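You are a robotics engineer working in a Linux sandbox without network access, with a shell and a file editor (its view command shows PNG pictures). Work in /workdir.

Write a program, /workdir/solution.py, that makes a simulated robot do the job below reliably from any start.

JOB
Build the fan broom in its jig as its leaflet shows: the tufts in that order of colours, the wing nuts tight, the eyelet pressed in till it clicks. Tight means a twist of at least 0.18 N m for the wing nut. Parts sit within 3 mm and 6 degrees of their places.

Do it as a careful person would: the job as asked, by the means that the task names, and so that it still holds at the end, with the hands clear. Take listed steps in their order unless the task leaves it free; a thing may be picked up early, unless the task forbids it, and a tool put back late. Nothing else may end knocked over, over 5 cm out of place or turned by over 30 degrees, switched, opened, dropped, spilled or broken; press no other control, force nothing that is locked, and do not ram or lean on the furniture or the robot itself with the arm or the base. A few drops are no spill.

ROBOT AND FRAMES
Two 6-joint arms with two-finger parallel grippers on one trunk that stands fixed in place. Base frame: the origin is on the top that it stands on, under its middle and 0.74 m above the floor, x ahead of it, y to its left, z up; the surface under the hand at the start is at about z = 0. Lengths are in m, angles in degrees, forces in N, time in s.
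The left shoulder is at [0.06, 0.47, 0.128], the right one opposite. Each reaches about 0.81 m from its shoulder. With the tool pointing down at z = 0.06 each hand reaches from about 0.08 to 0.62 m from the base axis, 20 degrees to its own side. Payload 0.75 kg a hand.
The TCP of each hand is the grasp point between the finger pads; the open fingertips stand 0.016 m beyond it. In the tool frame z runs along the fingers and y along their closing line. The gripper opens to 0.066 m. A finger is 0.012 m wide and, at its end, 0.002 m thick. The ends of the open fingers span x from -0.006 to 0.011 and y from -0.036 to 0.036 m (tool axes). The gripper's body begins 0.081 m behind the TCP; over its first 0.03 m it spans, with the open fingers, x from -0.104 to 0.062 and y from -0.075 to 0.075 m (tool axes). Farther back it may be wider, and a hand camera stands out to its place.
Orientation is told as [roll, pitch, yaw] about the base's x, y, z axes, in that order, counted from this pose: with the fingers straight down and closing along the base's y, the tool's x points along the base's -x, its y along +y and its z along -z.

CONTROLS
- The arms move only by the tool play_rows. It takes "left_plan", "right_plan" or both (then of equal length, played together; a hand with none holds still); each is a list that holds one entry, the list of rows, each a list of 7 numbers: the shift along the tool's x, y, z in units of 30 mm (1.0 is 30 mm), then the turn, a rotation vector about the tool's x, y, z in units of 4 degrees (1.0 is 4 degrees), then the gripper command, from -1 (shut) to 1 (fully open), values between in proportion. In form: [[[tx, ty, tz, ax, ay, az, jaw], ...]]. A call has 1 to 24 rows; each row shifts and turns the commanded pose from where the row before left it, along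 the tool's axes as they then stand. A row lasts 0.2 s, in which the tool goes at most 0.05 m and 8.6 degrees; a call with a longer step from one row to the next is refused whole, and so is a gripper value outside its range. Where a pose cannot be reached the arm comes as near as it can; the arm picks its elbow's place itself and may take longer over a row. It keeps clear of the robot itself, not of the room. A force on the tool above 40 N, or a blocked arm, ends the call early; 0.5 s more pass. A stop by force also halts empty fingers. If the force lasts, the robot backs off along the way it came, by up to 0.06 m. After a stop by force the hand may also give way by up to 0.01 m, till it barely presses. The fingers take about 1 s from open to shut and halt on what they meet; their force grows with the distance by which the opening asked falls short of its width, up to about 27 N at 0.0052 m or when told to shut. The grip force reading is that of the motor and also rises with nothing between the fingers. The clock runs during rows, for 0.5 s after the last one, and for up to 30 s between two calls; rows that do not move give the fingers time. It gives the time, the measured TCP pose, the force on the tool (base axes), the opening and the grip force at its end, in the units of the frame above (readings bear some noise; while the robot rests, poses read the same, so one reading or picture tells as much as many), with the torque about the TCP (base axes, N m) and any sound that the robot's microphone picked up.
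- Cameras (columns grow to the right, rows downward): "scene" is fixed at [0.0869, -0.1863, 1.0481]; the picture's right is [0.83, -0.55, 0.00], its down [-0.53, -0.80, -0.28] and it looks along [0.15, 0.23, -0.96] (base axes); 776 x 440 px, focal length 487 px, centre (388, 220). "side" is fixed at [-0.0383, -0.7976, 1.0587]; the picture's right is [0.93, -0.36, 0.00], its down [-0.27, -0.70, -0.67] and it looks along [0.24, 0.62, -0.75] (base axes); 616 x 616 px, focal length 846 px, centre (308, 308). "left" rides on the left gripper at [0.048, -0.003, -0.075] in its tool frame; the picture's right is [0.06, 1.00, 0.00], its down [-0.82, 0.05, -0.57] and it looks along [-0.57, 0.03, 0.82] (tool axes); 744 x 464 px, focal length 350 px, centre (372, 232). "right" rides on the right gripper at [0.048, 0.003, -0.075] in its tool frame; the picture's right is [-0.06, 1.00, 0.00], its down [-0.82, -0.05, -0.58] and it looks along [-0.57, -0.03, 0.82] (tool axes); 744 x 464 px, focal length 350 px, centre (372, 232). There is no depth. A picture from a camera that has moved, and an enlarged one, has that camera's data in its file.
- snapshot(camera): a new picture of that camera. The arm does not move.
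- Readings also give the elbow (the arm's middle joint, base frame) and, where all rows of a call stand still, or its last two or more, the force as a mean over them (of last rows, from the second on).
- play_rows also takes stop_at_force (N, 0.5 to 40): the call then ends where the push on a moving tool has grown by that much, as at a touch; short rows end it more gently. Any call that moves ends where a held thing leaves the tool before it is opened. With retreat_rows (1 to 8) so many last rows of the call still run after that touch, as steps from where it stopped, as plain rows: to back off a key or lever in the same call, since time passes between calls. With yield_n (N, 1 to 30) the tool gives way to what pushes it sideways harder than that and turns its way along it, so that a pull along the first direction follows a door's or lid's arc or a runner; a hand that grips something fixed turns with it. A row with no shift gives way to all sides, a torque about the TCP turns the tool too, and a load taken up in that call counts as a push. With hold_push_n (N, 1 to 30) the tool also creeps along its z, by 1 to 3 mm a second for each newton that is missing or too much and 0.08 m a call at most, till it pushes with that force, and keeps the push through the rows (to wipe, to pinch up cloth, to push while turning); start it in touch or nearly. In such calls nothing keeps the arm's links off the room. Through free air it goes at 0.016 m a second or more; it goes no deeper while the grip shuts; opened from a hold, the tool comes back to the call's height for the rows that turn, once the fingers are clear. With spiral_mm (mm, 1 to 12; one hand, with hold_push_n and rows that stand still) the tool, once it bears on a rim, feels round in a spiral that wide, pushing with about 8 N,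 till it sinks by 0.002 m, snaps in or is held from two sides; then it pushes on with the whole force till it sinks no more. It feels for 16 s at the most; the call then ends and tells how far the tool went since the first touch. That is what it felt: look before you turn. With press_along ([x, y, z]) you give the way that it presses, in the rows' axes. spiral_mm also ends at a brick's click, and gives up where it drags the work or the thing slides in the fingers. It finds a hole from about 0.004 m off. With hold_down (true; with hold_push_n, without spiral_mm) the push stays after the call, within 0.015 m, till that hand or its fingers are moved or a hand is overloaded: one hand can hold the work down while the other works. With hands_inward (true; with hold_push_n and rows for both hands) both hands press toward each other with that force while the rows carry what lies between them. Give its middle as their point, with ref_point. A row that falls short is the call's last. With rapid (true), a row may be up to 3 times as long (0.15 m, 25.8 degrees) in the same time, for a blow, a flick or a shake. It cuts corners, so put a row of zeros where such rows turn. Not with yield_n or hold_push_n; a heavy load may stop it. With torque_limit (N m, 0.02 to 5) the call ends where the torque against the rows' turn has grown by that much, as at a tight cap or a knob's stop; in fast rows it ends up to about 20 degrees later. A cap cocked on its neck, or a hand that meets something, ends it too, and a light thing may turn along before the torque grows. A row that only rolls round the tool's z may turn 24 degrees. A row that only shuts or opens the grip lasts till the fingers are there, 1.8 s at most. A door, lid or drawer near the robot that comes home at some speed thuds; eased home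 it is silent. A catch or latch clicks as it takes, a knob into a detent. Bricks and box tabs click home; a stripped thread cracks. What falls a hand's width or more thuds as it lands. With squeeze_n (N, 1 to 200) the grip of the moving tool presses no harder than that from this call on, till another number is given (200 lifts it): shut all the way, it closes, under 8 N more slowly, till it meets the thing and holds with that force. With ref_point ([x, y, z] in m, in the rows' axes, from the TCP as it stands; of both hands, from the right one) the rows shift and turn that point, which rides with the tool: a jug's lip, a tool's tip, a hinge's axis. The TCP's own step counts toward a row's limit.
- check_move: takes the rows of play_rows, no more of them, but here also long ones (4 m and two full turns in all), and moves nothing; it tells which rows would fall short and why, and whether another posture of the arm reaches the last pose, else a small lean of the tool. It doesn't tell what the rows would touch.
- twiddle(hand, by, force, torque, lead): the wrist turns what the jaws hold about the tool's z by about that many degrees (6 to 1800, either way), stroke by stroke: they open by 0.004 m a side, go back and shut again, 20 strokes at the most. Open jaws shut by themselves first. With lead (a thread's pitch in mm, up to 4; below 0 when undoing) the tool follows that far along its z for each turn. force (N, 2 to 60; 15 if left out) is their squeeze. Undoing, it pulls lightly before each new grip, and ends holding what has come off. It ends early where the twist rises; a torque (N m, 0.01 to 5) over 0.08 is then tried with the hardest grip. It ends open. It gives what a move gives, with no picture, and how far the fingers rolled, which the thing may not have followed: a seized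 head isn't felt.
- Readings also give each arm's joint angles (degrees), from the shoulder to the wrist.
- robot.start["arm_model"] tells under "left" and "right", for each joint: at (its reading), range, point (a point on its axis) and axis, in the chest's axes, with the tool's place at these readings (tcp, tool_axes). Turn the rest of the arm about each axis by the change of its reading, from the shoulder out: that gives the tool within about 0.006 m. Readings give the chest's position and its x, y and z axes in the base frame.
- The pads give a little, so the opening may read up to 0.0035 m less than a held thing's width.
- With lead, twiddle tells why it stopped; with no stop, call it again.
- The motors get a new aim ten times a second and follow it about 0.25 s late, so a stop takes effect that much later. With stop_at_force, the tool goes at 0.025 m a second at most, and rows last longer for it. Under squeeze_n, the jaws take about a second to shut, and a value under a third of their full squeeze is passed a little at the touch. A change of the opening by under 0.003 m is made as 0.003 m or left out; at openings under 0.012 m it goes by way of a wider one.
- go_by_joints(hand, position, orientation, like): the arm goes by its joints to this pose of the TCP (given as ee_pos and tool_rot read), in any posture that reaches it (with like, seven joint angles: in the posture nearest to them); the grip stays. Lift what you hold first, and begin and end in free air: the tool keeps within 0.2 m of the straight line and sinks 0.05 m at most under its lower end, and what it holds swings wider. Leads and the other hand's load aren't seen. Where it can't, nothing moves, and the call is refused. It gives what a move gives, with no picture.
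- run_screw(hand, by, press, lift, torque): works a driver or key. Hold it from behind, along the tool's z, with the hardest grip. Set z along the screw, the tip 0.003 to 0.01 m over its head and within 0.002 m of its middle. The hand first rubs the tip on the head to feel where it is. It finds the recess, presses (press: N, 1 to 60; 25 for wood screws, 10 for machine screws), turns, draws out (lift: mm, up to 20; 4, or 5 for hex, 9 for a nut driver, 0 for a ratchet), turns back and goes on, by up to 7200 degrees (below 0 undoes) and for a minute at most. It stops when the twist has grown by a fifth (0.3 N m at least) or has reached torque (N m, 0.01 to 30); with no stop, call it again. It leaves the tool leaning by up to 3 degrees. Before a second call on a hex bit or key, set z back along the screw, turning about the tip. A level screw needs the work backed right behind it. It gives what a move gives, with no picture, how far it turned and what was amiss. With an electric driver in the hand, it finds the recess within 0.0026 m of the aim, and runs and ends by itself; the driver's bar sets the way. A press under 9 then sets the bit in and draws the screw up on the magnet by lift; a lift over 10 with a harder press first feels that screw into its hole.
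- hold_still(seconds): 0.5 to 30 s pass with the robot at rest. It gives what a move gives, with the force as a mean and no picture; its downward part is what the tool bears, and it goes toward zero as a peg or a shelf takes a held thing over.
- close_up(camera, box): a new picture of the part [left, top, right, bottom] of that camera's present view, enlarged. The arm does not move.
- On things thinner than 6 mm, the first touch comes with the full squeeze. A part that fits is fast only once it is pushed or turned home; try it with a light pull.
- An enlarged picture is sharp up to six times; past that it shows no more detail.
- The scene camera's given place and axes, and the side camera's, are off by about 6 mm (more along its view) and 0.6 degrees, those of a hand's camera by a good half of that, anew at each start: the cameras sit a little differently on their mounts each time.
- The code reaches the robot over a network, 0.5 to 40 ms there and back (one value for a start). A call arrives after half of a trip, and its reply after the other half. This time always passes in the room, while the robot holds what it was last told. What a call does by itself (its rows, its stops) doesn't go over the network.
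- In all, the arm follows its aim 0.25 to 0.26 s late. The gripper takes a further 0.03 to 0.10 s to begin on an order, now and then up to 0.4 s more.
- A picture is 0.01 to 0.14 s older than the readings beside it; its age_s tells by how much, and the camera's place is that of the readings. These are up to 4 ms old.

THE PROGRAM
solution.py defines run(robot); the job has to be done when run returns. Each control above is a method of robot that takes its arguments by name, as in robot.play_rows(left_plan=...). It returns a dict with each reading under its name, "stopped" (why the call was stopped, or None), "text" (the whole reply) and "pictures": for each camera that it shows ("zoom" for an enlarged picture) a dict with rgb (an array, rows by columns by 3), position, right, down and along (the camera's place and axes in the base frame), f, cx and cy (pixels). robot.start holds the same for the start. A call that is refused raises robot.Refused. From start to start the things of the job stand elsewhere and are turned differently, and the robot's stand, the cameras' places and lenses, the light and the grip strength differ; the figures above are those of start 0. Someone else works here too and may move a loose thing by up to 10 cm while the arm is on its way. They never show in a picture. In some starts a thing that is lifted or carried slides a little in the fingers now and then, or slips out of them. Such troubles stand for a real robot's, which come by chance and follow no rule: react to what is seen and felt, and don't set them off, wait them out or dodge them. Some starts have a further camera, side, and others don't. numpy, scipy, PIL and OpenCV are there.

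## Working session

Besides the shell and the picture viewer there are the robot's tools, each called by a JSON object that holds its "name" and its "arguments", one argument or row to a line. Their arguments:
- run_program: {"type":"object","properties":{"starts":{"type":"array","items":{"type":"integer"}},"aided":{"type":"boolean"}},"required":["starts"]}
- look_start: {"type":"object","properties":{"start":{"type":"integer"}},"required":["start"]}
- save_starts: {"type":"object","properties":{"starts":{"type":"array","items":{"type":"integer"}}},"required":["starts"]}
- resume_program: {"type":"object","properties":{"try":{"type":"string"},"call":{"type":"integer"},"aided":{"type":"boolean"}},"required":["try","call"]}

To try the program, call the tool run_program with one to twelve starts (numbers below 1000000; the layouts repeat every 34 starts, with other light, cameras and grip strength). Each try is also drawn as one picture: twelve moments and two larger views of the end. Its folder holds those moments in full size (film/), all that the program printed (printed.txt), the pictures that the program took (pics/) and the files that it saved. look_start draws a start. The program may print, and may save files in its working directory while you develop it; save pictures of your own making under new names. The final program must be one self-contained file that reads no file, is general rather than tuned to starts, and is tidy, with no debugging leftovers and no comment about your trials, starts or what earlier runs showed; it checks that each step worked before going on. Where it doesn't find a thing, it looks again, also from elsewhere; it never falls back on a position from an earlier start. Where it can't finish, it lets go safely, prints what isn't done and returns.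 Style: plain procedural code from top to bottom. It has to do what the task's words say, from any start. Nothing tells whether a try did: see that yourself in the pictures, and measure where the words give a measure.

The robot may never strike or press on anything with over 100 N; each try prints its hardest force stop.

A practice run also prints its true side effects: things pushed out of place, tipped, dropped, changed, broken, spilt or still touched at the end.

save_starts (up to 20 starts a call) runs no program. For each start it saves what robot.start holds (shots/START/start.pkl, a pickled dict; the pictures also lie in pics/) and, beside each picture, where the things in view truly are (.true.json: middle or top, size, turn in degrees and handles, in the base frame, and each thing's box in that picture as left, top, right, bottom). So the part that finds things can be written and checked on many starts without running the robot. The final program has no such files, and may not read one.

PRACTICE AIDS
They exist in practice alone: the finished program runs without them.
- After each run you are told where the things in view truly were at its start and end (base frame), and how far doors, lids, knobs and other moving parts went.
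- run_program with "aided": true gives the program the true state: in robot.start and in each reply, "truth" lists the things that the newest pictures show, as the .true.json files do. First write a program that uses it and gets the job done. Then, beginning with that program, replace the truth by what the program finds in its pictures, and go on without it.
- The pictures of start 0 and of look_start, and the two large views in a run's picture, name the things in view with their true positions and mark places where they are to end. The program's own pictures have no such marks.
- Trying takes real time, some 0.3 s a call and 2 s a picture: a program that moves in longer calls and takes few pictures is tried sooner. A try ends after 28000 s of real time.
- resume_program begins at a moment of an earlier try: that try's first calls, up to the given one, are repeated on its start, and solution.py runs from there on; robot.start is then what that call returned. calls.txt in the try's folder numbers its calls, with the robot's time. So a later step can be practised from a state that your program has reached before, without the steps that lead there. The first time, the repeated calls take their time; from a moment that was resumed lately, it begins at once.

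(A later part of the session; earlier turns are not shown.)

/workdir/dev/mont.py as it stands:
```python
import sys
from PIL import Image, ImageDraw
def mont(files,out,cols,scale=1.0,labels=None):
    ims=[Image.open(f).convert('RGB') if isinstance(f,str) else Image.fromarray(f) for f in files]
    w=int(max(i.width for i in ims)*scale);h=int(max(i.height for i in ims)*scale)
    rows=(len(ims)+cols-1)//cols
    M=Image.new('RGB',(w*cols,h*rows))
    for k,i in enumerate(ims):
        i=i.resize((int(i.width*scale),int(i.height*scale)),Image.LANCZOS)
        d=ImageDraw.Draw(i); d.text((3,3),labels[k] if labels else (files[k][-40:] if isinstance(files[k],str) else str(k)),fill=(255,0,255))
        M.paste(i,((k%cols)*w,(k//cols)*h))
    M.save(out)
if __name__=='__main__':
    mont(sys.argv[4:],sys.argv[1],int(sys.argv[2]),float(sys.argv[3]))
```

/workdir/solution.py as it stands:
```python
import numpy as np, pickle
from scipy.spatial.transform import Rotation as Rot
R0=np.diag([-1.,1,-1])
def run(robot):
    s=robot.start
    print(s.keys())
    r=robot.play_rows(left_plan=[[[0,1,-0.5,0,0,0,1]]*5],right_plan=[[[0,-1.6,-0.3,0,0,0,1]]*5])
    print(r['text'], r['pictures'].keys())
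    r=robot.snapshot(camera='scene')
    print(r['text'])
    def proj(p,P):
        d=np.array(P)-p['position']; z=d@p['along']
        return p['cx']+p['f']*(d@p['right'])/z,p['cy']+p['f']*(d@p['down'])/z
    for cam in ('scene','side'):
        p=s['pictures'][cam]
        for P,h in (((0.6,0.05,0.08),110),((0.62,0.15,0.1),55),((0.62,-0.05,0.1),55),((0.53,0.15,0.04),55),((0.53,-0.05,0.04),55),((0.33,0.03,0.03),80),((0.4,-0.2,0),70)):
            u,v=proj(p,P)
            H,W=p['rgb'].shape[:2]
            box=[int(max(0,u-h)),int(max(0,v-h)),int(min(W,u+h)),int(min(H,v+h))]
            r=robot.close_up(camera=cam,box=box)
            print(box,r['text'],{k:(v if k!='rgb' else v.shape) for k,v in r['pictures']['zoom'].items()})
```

View /workdir/viz/a.png

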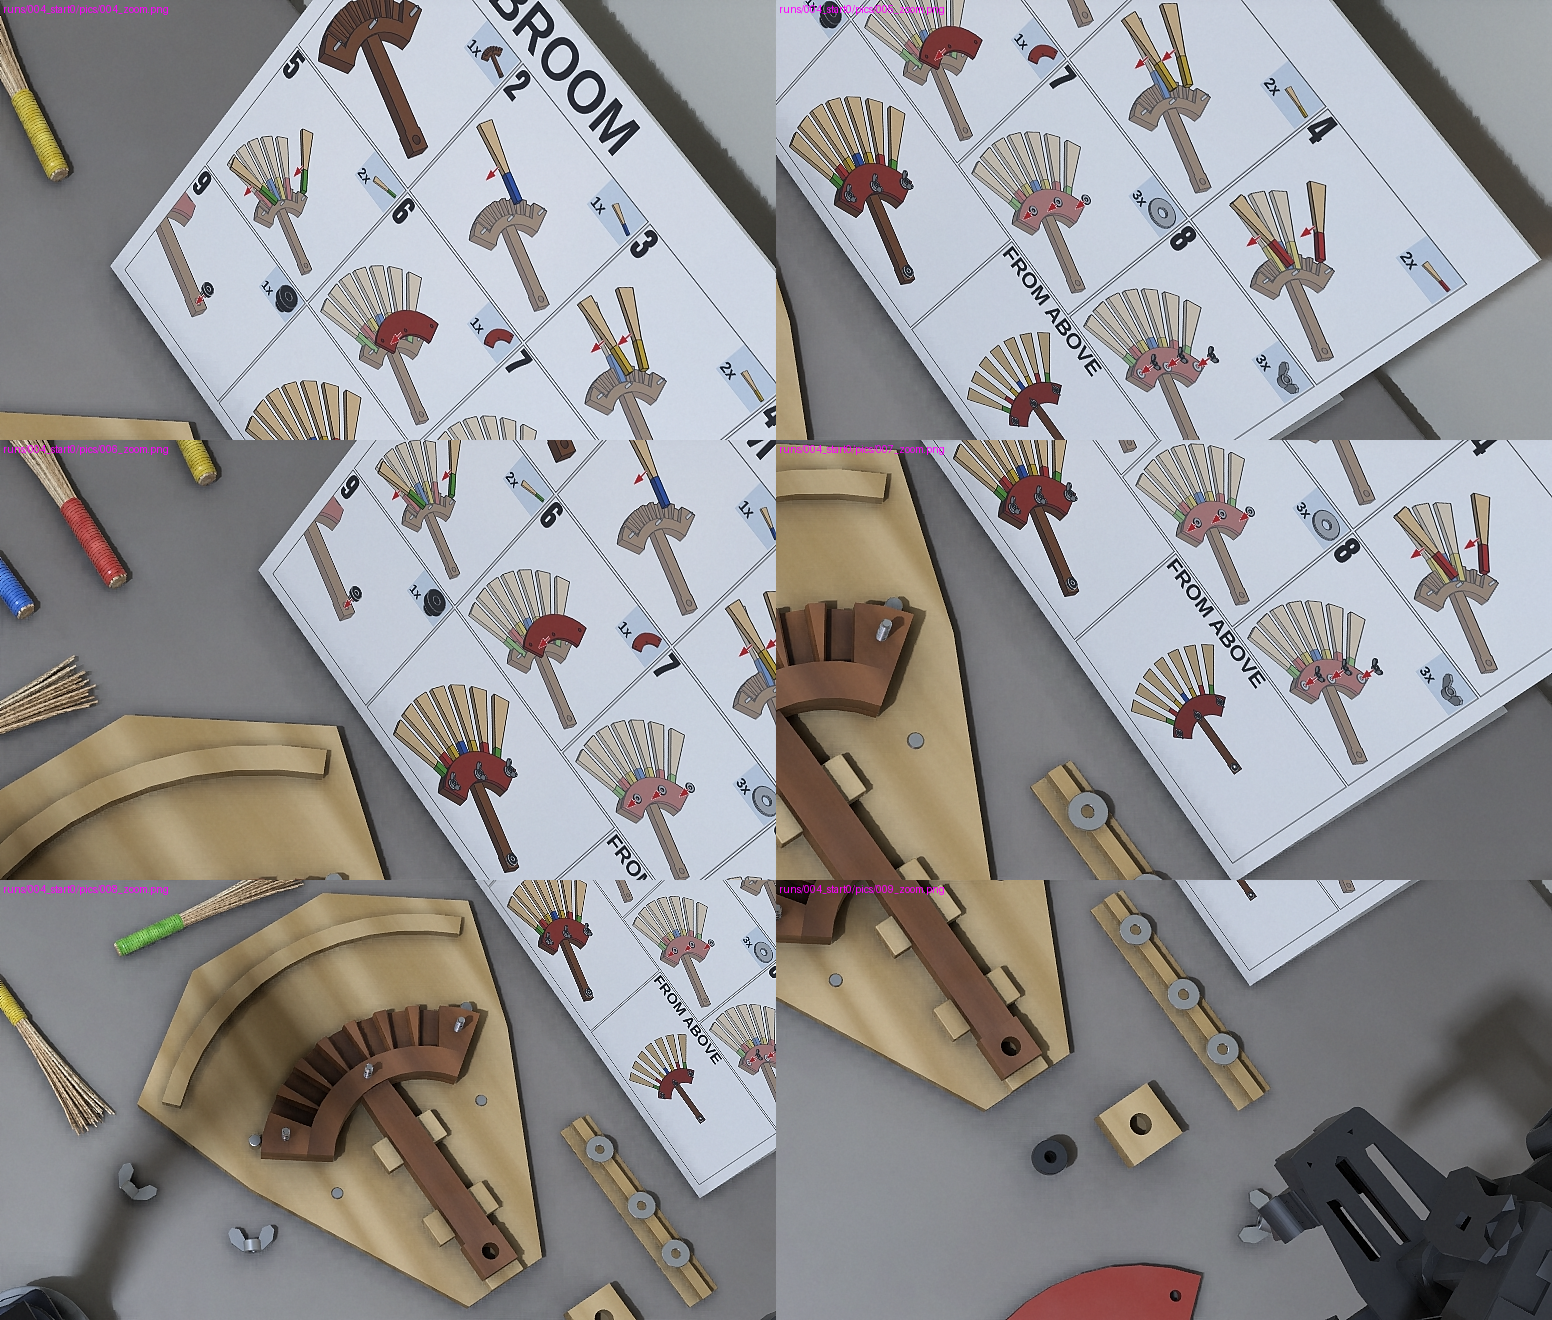

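View /workdir/viz/b.png

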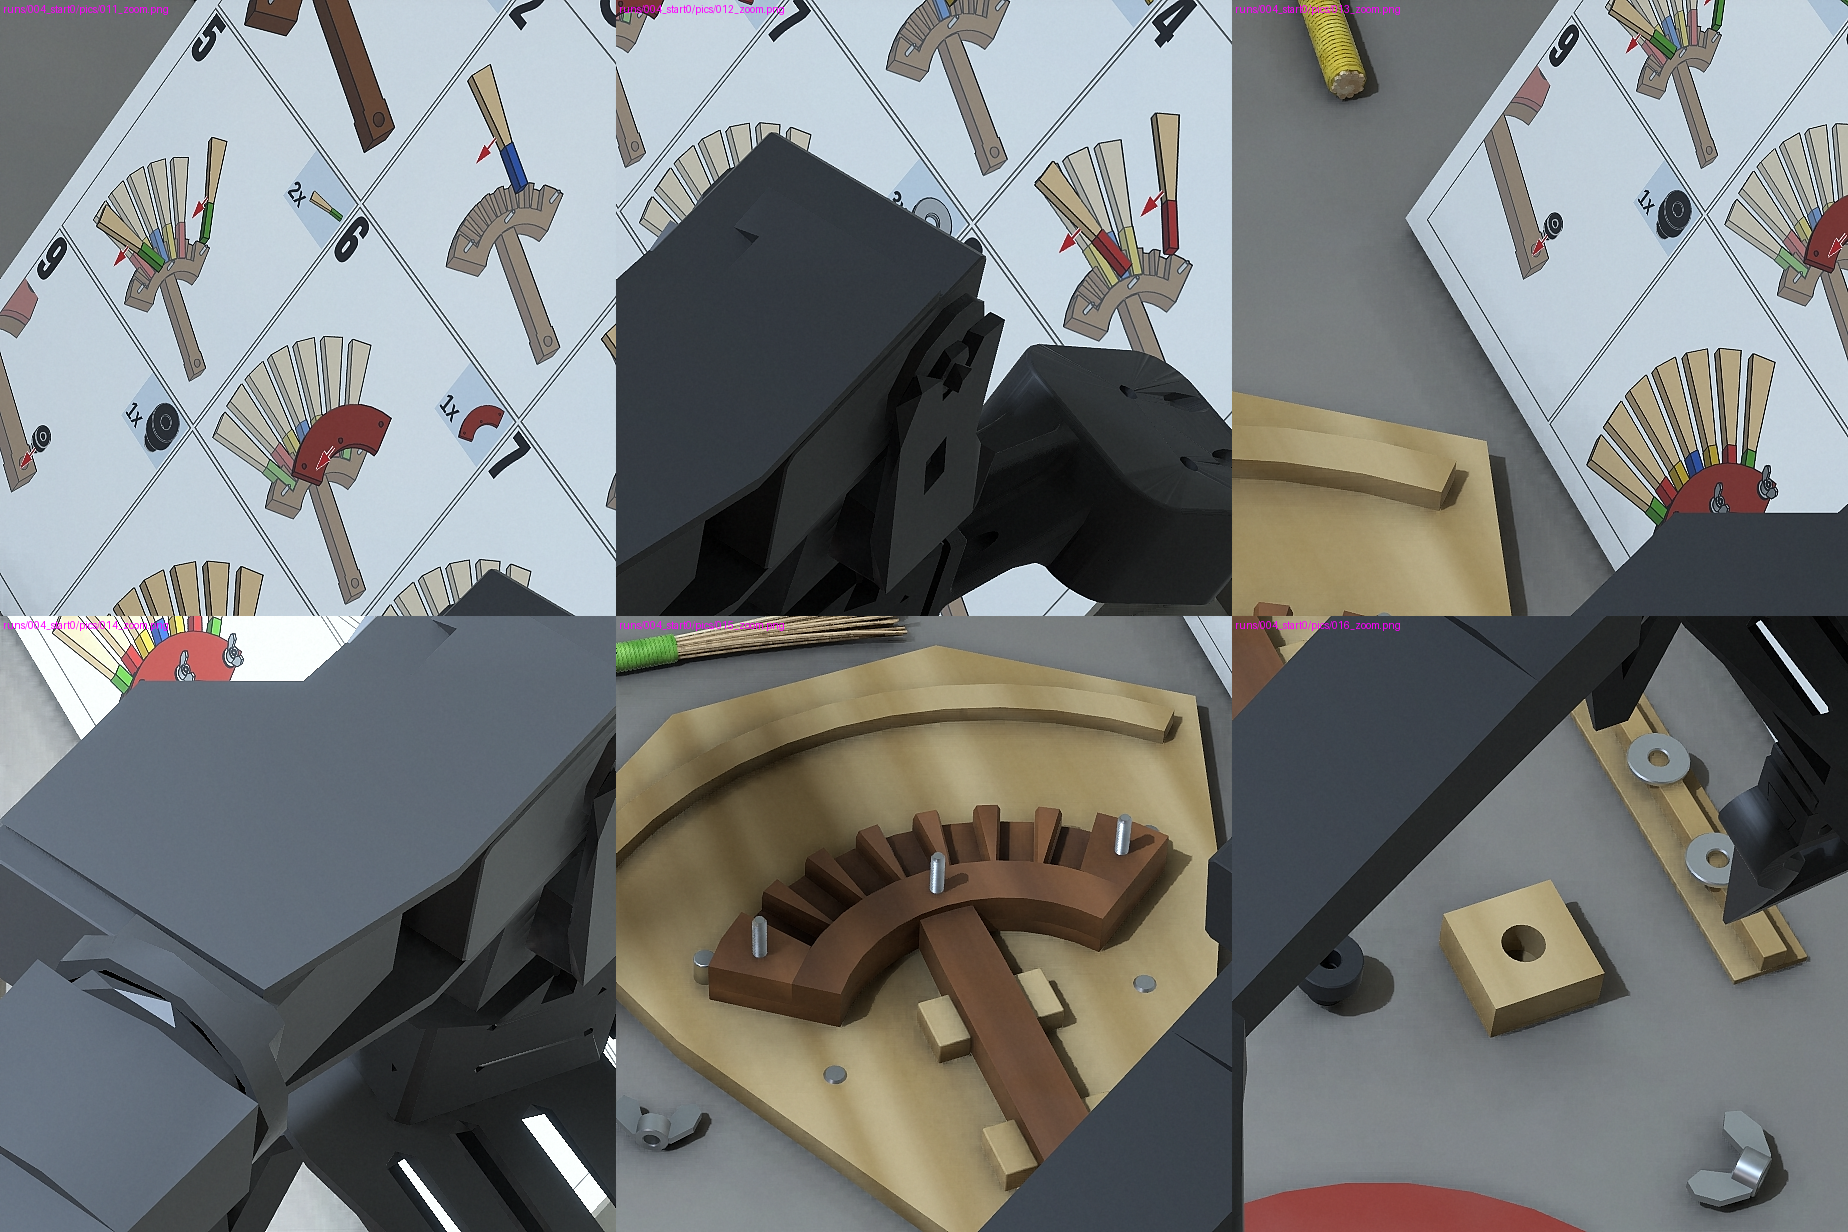

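```bash
cd /workdir; cat > dev/exp_base.py <<'E'
import numpy as np, pickle, time
from scipy.spatial.transform import Rotation as Rot
R0=np.diag([-1.,1,-1])
def rpy(r): return Rot.from_euler('xyz',r,degrees=True).as_matrix()@R0
def pose(r,h): return np.array(r[h+'_ee_pos']),rpy(r[h+'_tool_rot'])
def proj(p,P):
    d=np.array(P)-p['position']; z=d@p['along']
    return p['cx']+p['f']*(d@p['right'])/z,p['cy']+p['f']*(d@p['down'])/z
def rows_to(p0,R0_,p1,R1,jaw,step=0.03,astep=6):
    rv=Rot.from_matrix(R0_.T@R1).as_rotvec()
    n=int(max(1,np.ceil(np.linalg.norm(p1-p0)/step),np.ceil(np.degrees(np.linalg.norm(rv))/astep)))
    out=[];R=R0_
    for i in range(n):
        d=R.T@(p1-p0)/n/0.03
        out.append([*map(float,d),*map(float,np.degrees(rv)/n/4),float(jaw)])
        R=R@Rot.from_rotvec(rv/n).as_matrix()
    return out
def show(tag,r,h):
    print(tag,'t',r['t'],'p',r[h+'_ee_pos'],'rot',r[h+'_tool_rot'],'F',r[h+'_contact_force'],'T',r[h+'_ft_torque'],'w',r[h+'_gripper_width'],r[h+'_finger_force'],r['stopped'])
E
cat dev/exp_base.py > solution.py; cat >> solution.py <<'E'
def run(robot):
    r=robot.start; h='right'
    show('start',r,h)
    t0=time.time()
    p,R=pose(r,h)
    r=robot.play_rows(right_plan=[rows_to(p,R,np.array([0.33,-0.1,0.12]),R0,1)]); show('move',r,h)
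    for i in range(3):
        r=robot.play_rows(right_plan=[[[0,0,0,0,0,0,1]]]); show('zero',r,h)
    for ax in range(3):
      for sg in (1,-1):
        for i in range(6):
            row=[0,0,0,0,0,0,1]; row[ax]=sg/30
            r=robot.play_rows(right_plan=[[row]]); show('ax%d %d'%(ax,sg),r,h)
    print(time.time()-t0)
    r=robot.hold_still(seconds=2); show('hold',r,h)
    print(r['text'])
    r=robot.check_move(right_plan=[[[0,0,0,0,0,30,1],[10,0,0,0,0,0,1],[30,0,0,0,0,0,1]]]); print(r)
E
```

```text
(no output)
```

{"name": "run_program", "arguments": {
  "starts": [0],
  "aided": true
}}

```text
start 0: the program ran to its end; ended at 33 s after 42 calls; force stops 0; side effects: none; picture: runs/005_start0/film.png
truly, at the start (base frame, m): green bound tuft middle [0.311, 0.245, 0.007], turned 174.0 degrees; red bound tuft middle [0.452, 0.36, 0.007], turned -94.0 degrees; yellow bound tuft middle [0.131, 0.218, 0.007], turned 93.0 degrees; blue bound tuft middle [0.389, 0.374, 0.007], turned -90.0 degrees; yellow bound tuft middle [0.545, 0.387, 0.007], turned -101.0 degrees; red bound tuft middle [0.277, 0.397, 0.007], turned -91.0 degrees; green bound tuft middle [0.335, 0.374, 0.007], turned -90.0 degrees; clamp bar middle [0.251, -0.31, 0.005], turned -88.0 degrees; washer middle [0.46, -0.105, 0.013], turned -90.0 degrees; washer middle [0.46, -0.16, 0.013], turned -90.0 degrees; washer middle [0.459, -0.205, 0.013], turned -94.0 degrees; wing nut middle [0.135, 0.074, 0.007], turned 103.0 degrees; wing nut middle [0.411, -0.309, 0.007], turned -142.0 degrees; wing nut middle [0.189, -0.013, 0.007], turned 151.0 degrees; hanging eyelet middle [0.316, -0.199, 0.011], turned 12.0 degrees; broom stock middle [0.335, -0.025, 0.033],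 turned -90.0 degrees
truly, at the end (base frame, m): green bound tuft middle [0.311, 0.245, 0.007], turned 174.0 degrees; red bound tuft middle [0.452, 0.36, 0.007], turned -94.0 degrees; yellow bound tuft middle [0.131, 0.218, 0.007], turned 93.0 degrees; blue bound tuft middle [0.389, 0.374, 0.007], turned -90.0 degrees; yellow bound tuft middle [0.545, 0.387, 0.007], turned -101.0 degrees; red bound tuft middle [0.277, 0.397, 0.007], turned -91.0 degrees; green bound tuft middle [0.335, 0.374, 0.007], turned -90.0 degrees; clamp bar middle [0.251, -0.31, 0.005], turned -88.0 degrees; washer middle [0.46, -0.105, 0.013], turned -90.0 degrees; washer middle [0.46, -0.16, 0.013], turned -90.0 degrees; washer middle [0.459, -0.205, 0.013], turned -94.0 degrees; wing nut middle [0.135, 0.074, 0.007], turned 103.0 degrees; wing nut middle [0.411, -0.309, 0.007], turned -142.0 degrees; wing nut middle [0.189, -0.013, 0.007], turned 151.0 degrees; hanging eyelet middle [0.316, -0.199, 0.011], turned 12.0 degrees; broom stock middle [0.335, -0.025, 0.033], turned -90.0 degrees
e)', 'right hand would fall short': 'row 2, 3 (row 2: joint 6 at its end (1 is at the shoulder); short by 0.184 m and 0.0 degrees; no clear posture reaches the last pose from here)', 'truth': [{'name': 'green bound tuft', 'centre': [0.311, 0.245, 0.007], 'size': [0.167, 0.036, 0.014], 'yaw': 174.0, 'tilt': 0, 'foot_top_z': [0.0, 0.014]}, {'name': 'red bound tuft', 'centre': [0.452, 0.36, 0.007], 'size': [0.167, 0.036, 0.014], 'yaw': -94.0, 'tilt': 0, 'foot_top_z': [0.0, 0.014]}, {'name': 'yellow bound tuft', 'centre': [0.131, 0.218, 0.007], 'size': [0.167, 0.036, 0.014], 'yaw': 93.0, 'tilt': 0, 'foot_top_z': [0.0, 0.014]}, {'name': 'blue bound tuft', 'centre': [0.389, 0.374, 0.007], 'size': [0.167, 0.036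, 0.014], 'yaw': -90.0, 'tilt': 0, 'foot_top_z': [0.0, 0.014]}, {'name': 'yellow bound tuft', 'centre': [0.545, 0.387, 0.007], 'size': [0.167, 0.036, 0.014], 'yaw': -101.0, 'tilt': 0, 'foot_top_z': [0.0, 0.014]}, {'name': 'red bound tuft', 'centre': [0.277, 0.397, 0.007], 'size': [0.167, 0.036, 0.014], 'yaw': -91.0, 'tilt': 0, 'foot_top_z': [0.0, 0.014]}, {'name': 'green bound tuft', 'centre': [0.335, 0.374, 0.007], 'size': [0.167, 0.036, 0.014], 'yaw': -90.0, 'tilt': 0, 'foot_top_z': [0.0, 0.014]}, {'name': 'clamp bar', 'centre': [0.251, -0.31, 0.005], 'size': [0.086, 0.209, 0.009], 'yaw': -88.0, 'tilt': 0, 'foot_top_z': [0.0, 0.009]}, {'name': 'washer', 'centre': [0.46, -0.105, 0.013], 'size': [0.022, 0.022, 0.002], 'yaw': -90.0, 'tilt': 0, 'foot_top_z': [0.012, 0.015]}, {'name': 'washer', 'centre': [0.46, -0.16, 0.013], 'size': [0.022, 0.022, 0.002], 'yaw': -90.0, 'tilt': 0, 'foot_top_z': [0.012, 0.015]}, {'name': 'washer', 'centre': [0.459, -0.205, 0.013], 'size': [0.022, 0.022, 0.002], 'yaw': -94.0, 'tilt': 0, 'foot_top_z': [0.012, 0.015]}, {'name': 'wing nut', 'centre': [0.135, 0.074, 0.007], 'size': [0.036, 0.014, 0.02], 'yaw': 103.0, 'tilt': 90, 'foot_top_z': [0.0, 0.014]}, {'name': 'wing nut', 'centre': [0.411, -0.309, 0.007], 'size': [0.036, 0.014, 0.02], 'yaw': -142.0, 'tilt': 90, 'foot_top_z': [0.0, 0.014]}, {'name': 'wing nut', 'centre': [0.189, -0.013, 0.007], 'size': [0.036, 0.014, 0.02], 'yaw': 151.0, 'tilt': 90, 'foot_top_z': [0.0, 0.014]}, {'name': 'hanging eyelet', 'centre': [0.316, -0.199, 0.011], 'size': [0.023, 0.023, 0.021], 'yaw': 12.0, 'tilt': 0, 'foot_top_z': [0.0, 0.021]}, {'name': 'broom stock', 'centre': [0.335, -0.025, 0.033], 'size': [0.23, 0.21, 0.043], 'yaw': -90.0, 'tilt': 0, 'foot_top_z': [0.012, 0.055]}], 'pictures': {}}
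```

```bash
cd /workdir; cat $(ls -d runs/*/ | tail -1)printed.txt | cut -c1-1500
```

```text
start t 0.0 p [0.3421, -0.0877, 0.2241] rot [-0.7, 0.6, 0.1] F [0.7, -0.2, 0.3] T [-0.02, 0.04, -0.02] w 0.066 0.0 None
move t 1.4 p [0.3323, -0.1008, 0.1145] rot [-0.7, 0.6, 0.1] F [7.6, 11.3, -0.3] T [-0.23, 0.07, 0.06] w 0.066 0.0 None
zero t 2.1 p [0.3322, -0.1007, 0.1142] rot [-0.7, 0.5, 0.1] F [8.4, 11.2, 0.0] T [-0.22, 0.09, 0.05] w 0.066 0.1 None
zero t 2.9 p [0.3321, -0.1007, 0.1142] rot [-0.7, 0.5, 0.1] F [8.0, 10.2, -0.4] T [-0.26, 0.09, 0.03] w 0.066 0.0 None
zero t 3.6 p [0.332, -0.1008, 0.1143] rot [-0.7, 0.5, 0.1] F [7.1, 8.8, 0.5] T [-0.22, 0.09, 0.05] w 0.066 0.1 None
ax0 1 t 4.3 p [0.3314, -0.1008, 0.1136] rot [-0.7, 0.5, 0.2] F [8.7, 11.3, 0.6] T [-0.28, 0.11, 0.06] w 0.066 0.0 None
ax0 1 t 5.1 p [0.3299, -0.1004, 0.1143] rot [-0.6, 0.5, 0.2] F [9.0, 11.0, 0.3] T [-0.22, 0.09, 0.03] w 0.066 0.0 None
ax0 1 t 5.8 p [0.3292, -0.1004, 0.1139] rot [-0.7, 0.5, 0.1] F [8.2, 11.3, 0.6] T [-0.26, 0.11, 0.04] w 0.066 0.1 None
ax0 1 t 6.5 p [0.3275, -0.0996, 0.1144] rot [-0.6, 0.5, 0.2] F [8.4, 10.4, 1.2] T [-0.19, 0.1, 0.05] w 0.066 0.1 None
ax0 1 t 7.3 p [0.3266, -0.1001, 0.1135] rot [-0.7, 0.5, 0.2] F [8.3, 10.6, 1.2] T [-0.26, 0.1, 0.05] w 0.066 0.0 None
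ax0 1 t 8.0 p [0.3258, -0.0998, 0.1139] rot [-0.6, 0.5, 0.2] F [9.2, 10.5, 0.6] T [-0.21, 0.09, 0.0] w 0.066 0.0 None
ax0 -1 t 8.7 p [0.3257, -0.0998, 0.114] rot [-0.6, 0.5, 0.2] F [5.0, 6.5, -1.6] T [-0.09, -0.01, 0.03] w 0.066 0.0 None
ax0 -1 t 9.5 p [0.3257, -0.0998, 0.1141] rot [-0.6, 0.5, 0.2] F [2.6, 3.7, -1.2] T [-0.07, 0.03, 0.02] w 0.066 0.1 None
ax0 -1 t 10.2 p [0.3257, -0.0998, 0.1142] rot [-0.6, 0.5, 0.2] F [1.8, 3.7, -0.7] T [-0.09, -0.01, 0.03] w 0.066 0.0 None
ax0 -1 t 11.1 p [0.3265, -0.1006, 0.1145] rot [-0.6, 0.5, 0.0] F [-0.3, 0.9, -2.2] T [0.04, -0.1, 0.0] w 0.066 0.0 None
ax0 -1 t 11.8 p [0.3276, -0.1014, 0.1146] rot [-0.6, 0.5, 0.0] F [-2.2, -2.6, -3.8] T [0.06, -0.13, -0.06] w 0.066 0.0 None
ax0 -1 t 12.5 p [0.3277, -0.1013, 0.1148] rot [-0.5, 0.5, 0.0] F [-1.1, -1.4, -3.1] T [0.09, -0.14, -0.02] w 0.066 0.0 None
ax1 1 t 13.3 p [0.3284, -0.1004, 0.1162] rot [-0.4, 0.4, 0.0] F [-4.2, -4.8, -3.4] T [0.19, -0.2, 0.03] w 0.066 0.1 None
ax1 1 t 14.0 p [0.329, -0.0997, 0.1183] rot [-0.2, 0.2, 0.0] F [-5.4, -7.1, -3.7] T [0.15, -0.18, -0.01] w 0.066 0.1 None
ax1 1 t 14.7 p [0.3295, -0.0987, 0.1195] rot [-0.1, 0.1, 0.0] F [-5.7, -6.7, -3.1] T [0.21, -0.21, -0.04] w 0.066 0.0 None
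ax1 1 t 15.5 p [0.33, -0.0978, 0.1207] rot [0.1, 0.0, 0.0] F [-6.4, -9.5, -3.0] T [0.2, -0.17, 0.0] w 0.066 0.1 None
ax1 1 t 16.2 p [0.3301, -0.0977, 0.1208] rot [0.1, 0.0, 0.0] F [-6.3, -8.5, -2.8] T [0.2, -0.21, 0.02] w 0.066 0.0 None
ax1 1 t 16.9 p [0.3299, -0.0967, 0.1216] rot [0.1, 0.0, 0.1] F [-5.8, -9.6, -2.7] T [0.21, -0.19, 0.03] w 0.066 0.0 None
ax1 -1 t 17.7 p [0.33, -0.0966, 0.1217] rot [0.1, 0.0, 0.1] F [-6.3, -8.4, -2.3] T [0.23, -0.2, 0.07] w 0.066 0.1 None
ax1 -1 t 18.5 p [0.33, -0.0965, 0.1217] rot [0.1, 0.0, 0.1] F [-2.8, -3.0, 0.4] T [0.0, -0.02, 0.01] w 0.066 0.1 None
ax1 -1 t 19.2 p [0.33, -0.0965, 0.1217] rot [0.1, 0.0, 0.1] F [0.5, 0.2, 0.6] T [-0.05, -0.02, 0.0] w 0.066 0.0 None
ax1 -1 t 20.0 p [0.33, -0.0965, 0.1216] rot [0.1, 0.0, 0.1] F [2.7, 2.9, 1.8] T [-0.02, -0.02, -0.01] w 0.066 0.0 None
ax1 -1 t 20.7 p [0.3294, -0.0972, 0.1206] rot [0.0, 0.1, 0.1] F [4.4, 7.2, 1.4] T [-0.14, 0.03, -0.02] w 0.066 0.2 None
ax1 -1 t 21.4 p [0.3297, -0.0988, 0.1185] rot [-0.2, 0.2, 0.0] F [5.5, 7.7, 2.3] T [-0.19, 0.14, 0.0] w 0.066 0.0 None
ax2 1 t 22.2 p [0.3297, -0.0989, 0.1185] rot [-0.2, 0.2, 0.0] F [4.3, 7.0, 1.5] T [-0.22, 0.08, -0.03] w 0.066 0.0 None
ax2 1 t 22.9 p [0.3297, -0.0991, 0.1177] rot [-0.2, 0.2, 0.0] F [5.8, 6.9, 2.7] T [-0.25, 0.12, -0.04] w 0.066 0.0 None
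ax2 1 t 23.7 p [0.3298, -0.0989, 0.1176] rot [-0.1, 0.2, 0.0] F [3.9, 4.9, 1.9] T [-0.24, 0.12, 0.02] w 0.066 0.0 None
ax2 1 t 24.4 p [0.3301, -0.0989, 0.1162] rot [0.0, 0.1, 0.0] F [3.5, 7.4, 2.2] T [-0.22, 0.11, 0.0] w 0.066 0.1 None
ax2 1 t 25.1 p [0.3301, -0.099, 0.116] rot [0.0, 0.1, 0.0] F [0.5, 2.5, 1.8] T [-0.21, 0.13, -0.02] w 0.066 0.0 None
ax2 1 t 25.9 p [0.3304, -0.0986, 0.1159] rot [0.1, 0.0, 0.0] F [2.8, 4.6, 2.4] T [-0.21, 0.13, 0.01] w 0.066 0.1 None
ax2 -1 t 26.6 p [0.3304, -0.0986, 0.1158] rot [0.1, 0.0, 0.0] F [3.7, 4.2, 1.2] T [-0.09, 0.01, 0.01] w 0.066 0.0 None
ax2 -1 t 27.3 p [0.3304, -0.0987, 0.1157] rot [0.1, 0.0, 0.0] F [2.4, 3.1, 1.0] T [0.07, -0.09, -0.01] w 0.066 0.0 None
ax2 -1 t 28.1 p [0.3304, -0.0988, 0.1157] rot [0.1, 0.0, 0.0] F [1.4, 1.7, -1.2] T [0.17, -0.17, 0.03] w 0.066 0.0 None
ax2 -1 t 28.8 p [0.33, -0.0992, 0.1157] rot [0.0, 0.1, 0.0] F [-0.1, 0.9, -1.6] T [0.2, -0.18, -0.01] w 0.066 0.1 None
ax2 -1 t 29.5 p [0.3296, -0.0997, 0.1158] rot [-0.1, 0.2, 0.0] F [2.6, 2.7, -0.8] T [0.21, -0.17, -0.02] w 0.066 0.1 None
ax2 -1 t 30.3 p [0.3293, -0.1003, 0.1159] rot [-0.3, 0.3, 0.0] F [-0.3, -0.7, -2.9] T [0.17, -0.19, 0.03] w 0.066 0.0 None
15.408021211624146
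hold t 32.8 p [0.3294, -0.1002, 0.1164] rot [-0.3, 0.3, 0.0] F [-0.2, -1.0, -2.3] T [0.19, -0.17, 0.03] w 0.066 0.0 None
t: 32.8
left_ee_pos: [0.3244, 0.2641, 0.2511]
left_tool_rot: [0.6, 0.5, -0.1]
left_contact_force: [1.4, -0.9, -0.4]
left_mean force: [0.48, -0.2, 0.24]
left_ft_torque: [-0.02, 0.04, 0.02]
left_gripper_width: 0.066
left_finger_force: 0.1
left_joint angles: [38.0, -4.0, 0.0, 90.3, -0.1, 94.5, 37.8]
left_elbow: [0.0901, 0.446, 0.431]
right_ee_pos: [0.3294, -0.1002, 0.1164]
right_tool_rot: [-0.3, 0.3, 0.0]
right_contact_force: [-0.2, -1.0, -2.3]
right_mean force: [-0.75, -0.98, -3.0]
right_ft_torque: [0.19, -0.17, 0.03]
right_gripper_width: 0.066
right_finger_force: 0.0
right_joint angles: [53.9, 21.8, 0.0, 81.3, 0.1, 77.3, 53.8]
right_elbow: [0.1579, -0.335, 0.3838]
chest position: [0.0, 0.0001, 0.1281]
chest axes: [[1.0, 0.0, 0.0], [0.0, 1.0, 0.0], [0.0, 0.0, 1.0]]
{'stopped': None, 'text': 'right hand would fall short: row 2, 3 (row 2: joint 6 at its end (1 is at the shoulder); short by 0.184 m and 0.0 degrees; no clear posture reaches the last pose from here)', 'right hand would fall short': 'row 2, 3 (row 2: joint 6 at its end (1 is at the shoulder); short by 0.184 m and 0.0 degrees; no clear posture reaches the last pose from here)', 'truth': [{'name': 'green bound tuft', 'centre': [0.311, 0.245, 0.007], 'size': [0.167, 0.036, 0.014], 'yaw': 174.0, 'tilt': 0, 'foot_top_z': [0.0, 0.014]}, {'name': 'red bound tuft', 'centre': [0.452, 0.36, 0.007], 'size': [0.167, 0.036, 0.014], 'yaw': -94.0, 'tilt': 0, 'foot_top_z': [0.0, 0.014]}, {'name': 'yellow bound tuft', 'centre': [0.131, 0.218, 0.007], 'size': [0.167, 0.036, 0.014], 'yaw': 93.0, 'tilt': 0, 'foot_top_z': [0.0, 0.014]}, {'name': 'blue bound tuft', 'centre': [0.389, 0.374, 0.007], 'size': [0.167, 0.036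, 0.014], 'yaw': -90.0, 'tilt': 0, 'foot_top_z': [0.0, 0.014]}, {'name': 'yellow bound tuft', 'centre': [0.545, 0.387, 0.007], 'size': [0.167, 0.036, 0.014], 'yaw': -101.0, 'tilt': 0, 'foot_top_z': [0.0, 0.014]}, {'name': 'red bound tuft', 'centre': [0.277, 0.397, 0.007], 'size': [0.167, 0.036, 0.014], 'yaw': -91.0, 'tilt': 0, 'foot_top_z': [0.0, 0.014]}, {'name': 'green bound tuft', 'centre': [0.335, 0.374, 0.007], 'size': [0.167, 0.036, 0.014], 'yaw': -90.0, 'tilt': 0, 'foot_top_z': [0.0, 0.014]}, {'name': 'clamp bar', 'centre': [0.251, -0.31, 0.005], 'size': [0.086, 0.209, 0.009],
```

```bash
cd /workdir; cat >> dev/exp_base.py <<'E'
CMD={}
LOG=[]
def go(robot,h,p,R,jaw=1,**kw):
    if h not in CMD: CMD[h]=pose(robot.start,h)
    rows=rows_to(*CMD[h],np.array(p,float),R,jaw)
    rows+= [[0,0,0,0,0,0,float(jaw)]]
    while rows:
        r=robot.play_rows(**{h+'_plan':[rows[:24]]},**kw); rows=rows[24:]
    CMD[h]=(np.array(p,float),R)
    return r
def snap(robot,h,r,tag,box=None,cam=None):
    s=robot.snapshot(camera=cam or h) if box is None else robot.close_up(camera=cam or h,box=box)
    pic=list(s['pictures'].values())[0]
    LOG.append(dict(tag=tag,h=h,pic=pic,read={k:v for k,v in r.items() if k not in('pictures','text')},cmd=CMD.get(h),truth=s.get('truth')))
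    return pic
def save(): pickle.dump(LOG,open('log.pkl','wb'))
def ori(yaw=0,pitch=0,roll=0): return Rot.from_euler('ZYX',[yaw,pitch,roll],degrees=True).as_matrix()@R0
E
cat dev/exp_base.py > solution.py; cat >> solution.py <<'E'
def run(robot):
    h='right'
    go(robot,'left',[0.3,0.42,0.25],ori())
    V=[([0.335,0.0,0.17],ori(0,30)),([0.335,0.04,0.12],ori(0,30)),([0.335,-0.08,0.12],ori(0,30)),([0.335,0.04,0.12],ori(0,0)),([0.335,0.04,0.12],ori(90,0)),([0.335,0.05,0.12],ori(90,30)),([0.335,0.0,0.12],ori(45,0)),([0.335,-0.05,0.10],ori(90,0)),([0.335,0.1,0.12],ori(90,0)),([0.30,0.05,0.10],ori(0,-15)),
       ([0.25,-0.31,0.10],ori(0,30)),([0.25,-0.31,0.07],ori(0,0)),([0.25,-0.31,0.07],ori(90,0))]
    for i,(p,R) in enumerate(V):
        r=go(robot,h,p,R); show(i,r,h); snap(robot,h,r,'v%d'%i)
    for tag,P,RR in (('nut',[0.411,-0.309,0.007],[ori(-142+90,30),ori(-142+90,0),ori(-142+180,0),ori(-142+270,0)]),('eye',[0.316,-0.199,0.011],[ori(0,30),ori(0,-20)]),('wash',[0.46,-0.16,0.013],[ori(0,10),ori(0,-20)])):
        for R in RR:
            r=go(robot,h,np.array(P)+[0,0,0.06],R); show(tag,r,h); pic=snap(robot,h,r,tag)
            u,v=proj(pic,P); u=np.clip(u,130,600);v=np.clip(v,80,380)
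            snap(robot,h,r,tag+'z',[int(u-124),int(v-77),int(u+124),int(v+77)])
    r=go(robot,h,[0.3,-0.4,0.25],ori())
    p=robot.start['pictures']
    for cam in ('scene','side'):
        u,v=proj(p[cam],[0.335,0.03,0.03]); hh=70 if cam=='scene' else 100
        snap(robot,h,r,cam,[int(u-hh*1.3),int(v-hh),int(u+hh*1.3),int(v+hh)],cam)
        snap(robot,h,r,cam+'full',None,cam)
    h='left'
    for i,(p,R) in enumerate([([0.389,0.35,0.12],ori(0,30)),([0.389,0.32,0.07],ori(90,0)),([0.335,0.1,0.12],ori(90,0)),([0.335,0.1,0.12],ori(-90,0))]):
        r=go(robot,h,p,R); show(i,r,h); snap(robot,h,r,'l%d'%i)
    for w in (0.0,-0.5,-1):
        r=go(robot,h,[0.335,0.15,0.15],ori(-90),w); r=go(robot,h,[0.335,0.15,0.15],ori(-90),w); show(w,r,h); snap(robot,h,r,'w')
    save()
E
```

```text
(no output)
```

{"name": "run_program", "arguments": {
  "starts": [0]
}}

```text
start 0: the program ran to its end; ended at 85 s after 75 calls; force stops 0; side effects: none; picture: runs/006_start0/film.png
truly, at the start (base frame, m): green bound tuft middle [0.311, 0.245, 0.007], turned 174.0 degrees; red bound tuft middle [0.452, 0.36, 0.007], turned -94.0 degrees; yellow bound tuft middle [0.131, 0.218, 0.007], turned 93.0 degrees; blue bound tuft middle [0.389, 0.374, 0.007], turned -90.0 degrees; yellow bound tuft middle [0.545, 0.387, 0.007], turned -101.0 degrees; red bound tuft middle [0.277, 0.397, 0.007], turned -91.0 degrees; green bound tuft middle [0.335, 0.374, 0.007], turned -90.0 degrees; clamp bar middle [0.251, -0.31, 0.005], turned -88.0 degrees; washer middle [0.46, -0.105, 0.013], turned -90.0 degrees; washer middle [0.46, -0.16, 0.013], turned -90.0 degrees; washer middle [0.459, -0.205, 0.013], turned -94.0 degrees; wing nut middle [0.135, 0.074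, 0.007], turned 103.0 degrees; wing nut middle [0.411, -0.309, 0.007], turned -142.0 degrees; wing nut middle [0.189, -0.013, 0.007], turned 151.0 degrees; hanging eyelet middle [0.316, -0.199, 0.011], turned 12.0 degrees; broom stock middle [0.335, -0.025, 0.033], turned -90.0 degrees
truly, at the end (base frame, m): green bound tuft middle [0.311, 0.245, 0.007], turned 174.0 degrees; red bound tuft middle [0.452, 0.36, 0.007], turned -94.0 degrees; yellow bound tuft middle [0.131, 0.218, 0.007], turned 93.0 degrees; blue bound tuft middle [0.389, 0.374, 0.007], turned -90.0 degrees; yellow bound tuft middle [0.545, 0.387, 0.007], turned -101.0 degrees; red bound tuft middle [0.277, 0.397, 0.007], turned -91.0 degrees; green bound tuft middle [0.335, 0.374, 0.007], turned -90.0 degrees; clamp bar middle [0.251, -0.31, 0.005], turned -88.0 degrees; washer middle [0.46, -0.105, 0.013], turned -90.0 degrees; washer middle [0.46, -0.16, 0.013], turned -90.0 degrees; washer middle [0.459, -0.205, 0.013], turned -94.0 degrees; wing nut middle [0.135, 0.074, 0.007], turned 103.0 degrees; wing nut middle [0.411, -0.309, 0.007], turned -142.0 degrees; wing nut middle [0.189, -0.013, 0.007], turned 151.0 degrees; hanging eyelet middle [0.316, -0.199, 0.011], turned 12.0 degrees; broom stock middle [0.335, -0.025, 0.033], turned -90.0 degrees
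0.1249, 0.1442] rot [-12.8, -11.0, 92.8] F [6.2, 9.4, 1.1] T [-0.23, 0.11, -0.03] w 0.066 0.0 None
8 t 19.6 p [0.3333, 0.0158, 0.1983] rot [-13.2, -11.6, 93.1] F [-7.3, -14.5, -6.0] T [0.21, -0.07, 0.03] w 0.066 0.2 None
9 t 23.6 p [0.308, -0.0277, 0.1536] rot [12.0, -27.4, -2.7] F [4.7, 10.8, 0.6] T [-0.21, 0.13, -0.09] w 0.066 0.0 None
10 t 26.9 p [0.2786, -0.3768, 0.0807] rot [12.7, 15.4, 6.4] F [0.5, 0.5, 2.2] T [0.08, -0.24, -0.11] w 0.066 0.2 None
11 t 28.7 p [0.283, -0.3725, 0.0502] rot [12.6, -12.8, 0.0] F [6.9, 0.9, -0.5] T [-0.02, 0.26, 0.04] w 0.066 0.1 None
12 t 32.5 p [0.2826, -0.3723, 0.0497] rot [-13.2, -12.1, 92.4] F [2.8, 0.6, -0.6] T [0.07, 0.16, -0.05] w 0.066 0.0 None
nut t 38.6 p [0.4372, -0.3703, 0.0823] rot [20.9, 30.0, -39.7] F [-8.4, 0.6, -0.7] T [-0.18, -0.19, -0.04] w 0.066 0.0 None
nut t 40.4 p [0.4397, -0.3708, 0.0784] rot [17.5, 2.4, -50.4] F [9.2, 0.6, -0.2] T [0.03, 0.24, 0.0] w 0.066 0.0 None
nut t 44.2 p [0.4394, -0.3711, 0.0788] rot [2.2, -17.3, 38.9] F [5.3, 0.5, -0.8] T [-0.1, 0.18, 0.07] w 0.066 0.0 None
nut t 48.2 p [0.4398, -0.3712, 0.079] rot [-17.5, -1.9, 129.6] F [7.3, 1.3, -1.3] T [-0.01, 0.18, 0.04] w 0.066 0.0 None
eye t 53.4 p [0.3444, -0.2645, 0.0912] rot [12.6, 15.5, 6.6] F [1.1, 0.6, 3.5] T [-0.04, -0.23, -0.02] w 0.066 0.0 None
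eye t 56.2 p [0.3423, -0.2662, 0.0866] rot [13.8, -32.1, -5.2] F [7.4, 5.5, -0.3] T [-0.15, 0.13, -0.12] w 0.066 0.0 None
wash t 58.1 p [0.4765, -0.2281, 0.1298] rot [12.0, -3.2, 1.8] F [-10.1, -4.5, -2.6] T [0.06, -0.26, -0.06] w 0.066 0.0 None
wash t 60.1 p [0.4793, -0.2277, 0.1236] rot [13.5, -31.5, -4.8] F [8.5, 5.5, -0.5] T [-0.11, 0.23, -0.08] w 0.066 0.1 None
0 t 65.4 p [0.3885, 0.3507, 0.1202] rot [-0.3, 29.7, -0.3] F [-9.8, 2.2, -0.8] T [0.03, -0.28, -0.01] w 0.066 0.1 None
1 t 69.4 p [0.3897, 0.3191, 0.0657] rot [1.1, 0.2, 90.0] F [8.7, -3.4, -1.3] T [0.01, 0.31, 0.05] w 0.066 0.0 None
2 t 71.7 p [0.3354, 0.1008, 0.1187] rot [-0.1, -0.1, 89.8] F [-6.9, 8.5, -2.7] T [-0.3, -0.12, 0.01] w 0.066 0.1 None
3 t 79.1 p [0.3361, 0.1005, 0.1192] rot [0.2, 0.2, -89.9] F [-0.2, 0.6, 0.3] T [0.03, -0.11, -0.03] w 0.066 0.0 None
0.0 t 81.2 p [0.3382, 0.1484, 0.1431] rot [-0.2, 0.5, -89.8] F [6.6, -8.4, -0.6] T [-0.13, -0.23, 0.02] w 0.033 0.2 None
-0.5 t 83.3 p [0.3378, 0.1489, 0.1433] rot [-0.2, 0.6, -89.8] F [6.5, -8.8, -0.1] T [-0.12, -0.15, -0.02] w 0.017 0.1 None
-1 t 85.4 p [0.3376, 0.1492, 0.1435] rot [-0.2, 0.6, -89.8] F [3.8, -5.5, -0.9] T [-0.19, -0.22, 0.01] w 0.0 20.6 None
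```

```bash
cd /workdir; D=$(ls -d runs/*/ | tail -1); cat ${D}printed.txt | cut -c1-200; ls $D; python3 - <<E
import pickle,sys
sys.path.insert(0,'dev')
from mont import mont
L=pickle.load(open('${D}log.pkl','rb'))
for n,(a,b) in zip('abcdefg',[(0,6),(6,13),(13,21),(21,29),(33,40)]):
    mont([l['pic']['rgb'] for l in L[a:b]],f'viz/{n}.png',2,1.0,[f"{i+a} {l['tag']}" for i,l in enumerate(L[a:b])])
E
```

```text
0 t 3.1 p [0.3375, -0.0384, 0.1952] rot [-0.3, 16.8, 0.1] F [-5.1, -7.5, -1.8] T [0.15, -0.15, -0.05] w 0.066 0.0 None
1 t 3.9 p [0.3396, -0.0376, 0.1911] rot [-0.4, 16.9, -0.1] F [-4.6, -5.1, 0.4] T [0.12, -0.12, -0.06] w 0.066 0.2 None
2 t 5.6 p [0.3392, -0.1548, 0.1846] rot [-0.9, 17.7, -0.2] F [10.9, 10.9, 2.9] T [-0.1, 0.23, 0.02] w 0.066 0.0 None
3 t 7.4 p [0.336, -0.0391, 0.1906] rot [-0.7, -12.8, 0.4] F [-5.6, -11.9, -3.5] T [-0.19, 0.19, -0.03] w 0.066 0.0 None
4 t 11.2 p [0.3375, -0.038, 0.1906] rot [-13.1, 0.3, 89.9] F [-2.4, -2.9, -0.2] T [-0.14, 0.16, -0.07] w 0.066 0.0 None
5 t 12.7 p [0.3376, -0.0322, 0.1901] rot [-13.8, 17.6, 86.0] F [-3.6, -11.5, -3.0] T [0.24, -0.05, 0.1] w 0.066 0.0 None
6 t 15.2 p [0.3395, -0.0791, 0.1723] rot [-1.5, -16.4, 47.4] F [7.0, 10.9, 2.7] T [-0.27, 0.08, 0.0] w 0.066 0.1 None
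7 t 17.6 p [0.3459, -0.1249, 0.1442] rot [-12.8, -11.0, 92.8] F [6.2, 9.4, 1.1] T [-0.23, 0.11, -0.03] w 0.066 0.0 None
8 t 19.6 p [0.3333, 0.0158, 0.1983] rot [-13.2, -11.6, 93.1] F [-7.3, -14.5, -6.0] T [0.21, -0.07, 0.03] w 0.066 0.2 None
9 t 23.6 p [0.308, -0.0277, 0.1536] rot [12.0, -27.4, -2.7] F [4.7, 10.8, 0.6] T [-0.21, 0.13, -0.09] w 0.066 0.0 None
10 t 26.9 p [0.2786, -0.3768, 0.0807] rot [12.7, 15.4, 6.4] F [0.5, 0.5, 2.2] T [0.08, -0.24, -0.11] w 0.066 0.2 None
11 t 28.7 p [0.283, -0.3725, 0.0502] rot [12.6, -12.8, 0.0] F [6.9, 0.9, -0.5] T [-0.02, 0.26, 0.04] w 0.066 0.1 None
12 t 32.5 p [0.2826, -0.3723, 0.0497] rot [-13.2, -12.1, 92.4] F [2.8, 0.6, -0.6] T [0.07, 0.16, -0.05] w 0.066 0.0 None
nut t 38.6 p [0.4372, -0.3703, 0.0823] rot [20.9, 30.0, -39.7] F [-8.4, 0.6, -0.7] T [-0.18, -0.19, -0.04] w 0.066 0.0 None
nut t 40.4 p [0.4397, -0.3708, 0.0784] rot [17.5, 2.4, -50.4] F [9.2, 0.6, -0.2] T [0.03, 0.24, 0.0] w 0.066 0.0 None
nut t 44.2 p [0.4394, -0.3711, 0.0788] rot [2.2, -17.3, 38.9] F [5.3, 0.5, -0.8] T [-0.1, 0.18, 0.07] w 0.066 0.0 None
nut t 48.2 p [0.4398, -0.3712, 0.079] rot [-17.5, -1.9, 129.6] F [7.3, 1.3, -1.3] T [-0.01, 0.18, 0.04] w 0.066 0.0 None
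eye t 53.4 p [0.3444, -0.2645, 0.0912] rot [12.6, 15.5, 6.6] F [1.1, 0.6, 3.5] T [-0.04, -0.23, -0.02] w 0.066 0.0 None
eye t 56.2 p [0.3423, -0.2662, 0.0866] rot [13.8, -32.1, -5.2] F [7.4, 5.5, -0.3] T [-0.15, 0.13, -0.12] w 0.066 0.0 None
wash t 58.1 p [0.4765, -0.2281, 0.1298] rot [12.0, -3.2, 1.8] F [-10.1, -4.5, -2.6] T [0.06, -0.26, -0.06] w 0.066 0.0 None
wash t 60.1 p [0.4793, -0.2277, 0.1236] rot [13.5, -31.5, -4.8] F [8.5, 5.5, -0.5] T [-0.11, 0.23, -0.08] w 0.066 0.1 None
0 t 65.4 p [0.3885, 0.3507, 0.1202] rot [-0.3, 29.7, -0.3] F [-9.8, 2.2, -0.8] T [0.03, -0.28, -0.01] w 0.066 0.1 None
1 t 69.4 p [0.3897, 0.3191, 0.0657] rot [1.1, 0.2, 90.0] F [8.7, -3.4, -1.3] T [0.01, 0.31, 0.05] w 0.066 0.0 None
2 t 71.7 p [0.3354, 0.1008, 0.1187] rot [-0.1, -0.1, 89.8] F [-6.9, 8.5, -2.7] T [-0.3, -0.12, 0.01] w 0.066 0.1 None
3 t 79.1 p [0.3361, 0.1005, 0.1192] rot [0.2, 0.2, -89.9] F [-0.2, 0.6, 0.3] T [0.03, -0.11, -0.03] w 0.066 0.0 None
0.0 t 81.2 p [0.3382, 0.1484, 0.1431] rot [-0.2, 0.5, -89.8] F [6.6, -8.4, -0.6] T [-0.13, -0.23, 0.02] w 0.033 0.2 None
-0.5 t 83.3 p [0.3378, 0.1489, 0.1433] rot [-0.2, 0.6, -89.8] F [6.5, -8.8, -0.1] T [-0.12, -0.15, -0.02] w 0.017 0.1 None
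-1 t 85.4 p [0.3376, 0.1492, 0.1435] rot [-0.2, 0.6, -89.8] F [3.8, -5.5, -0.9] T [-0.19, -0.22, 0.01] w 0.0 20.6 None
calls.txt
film
film.png
log.pkl
pics
printed.txt
solution.py
```

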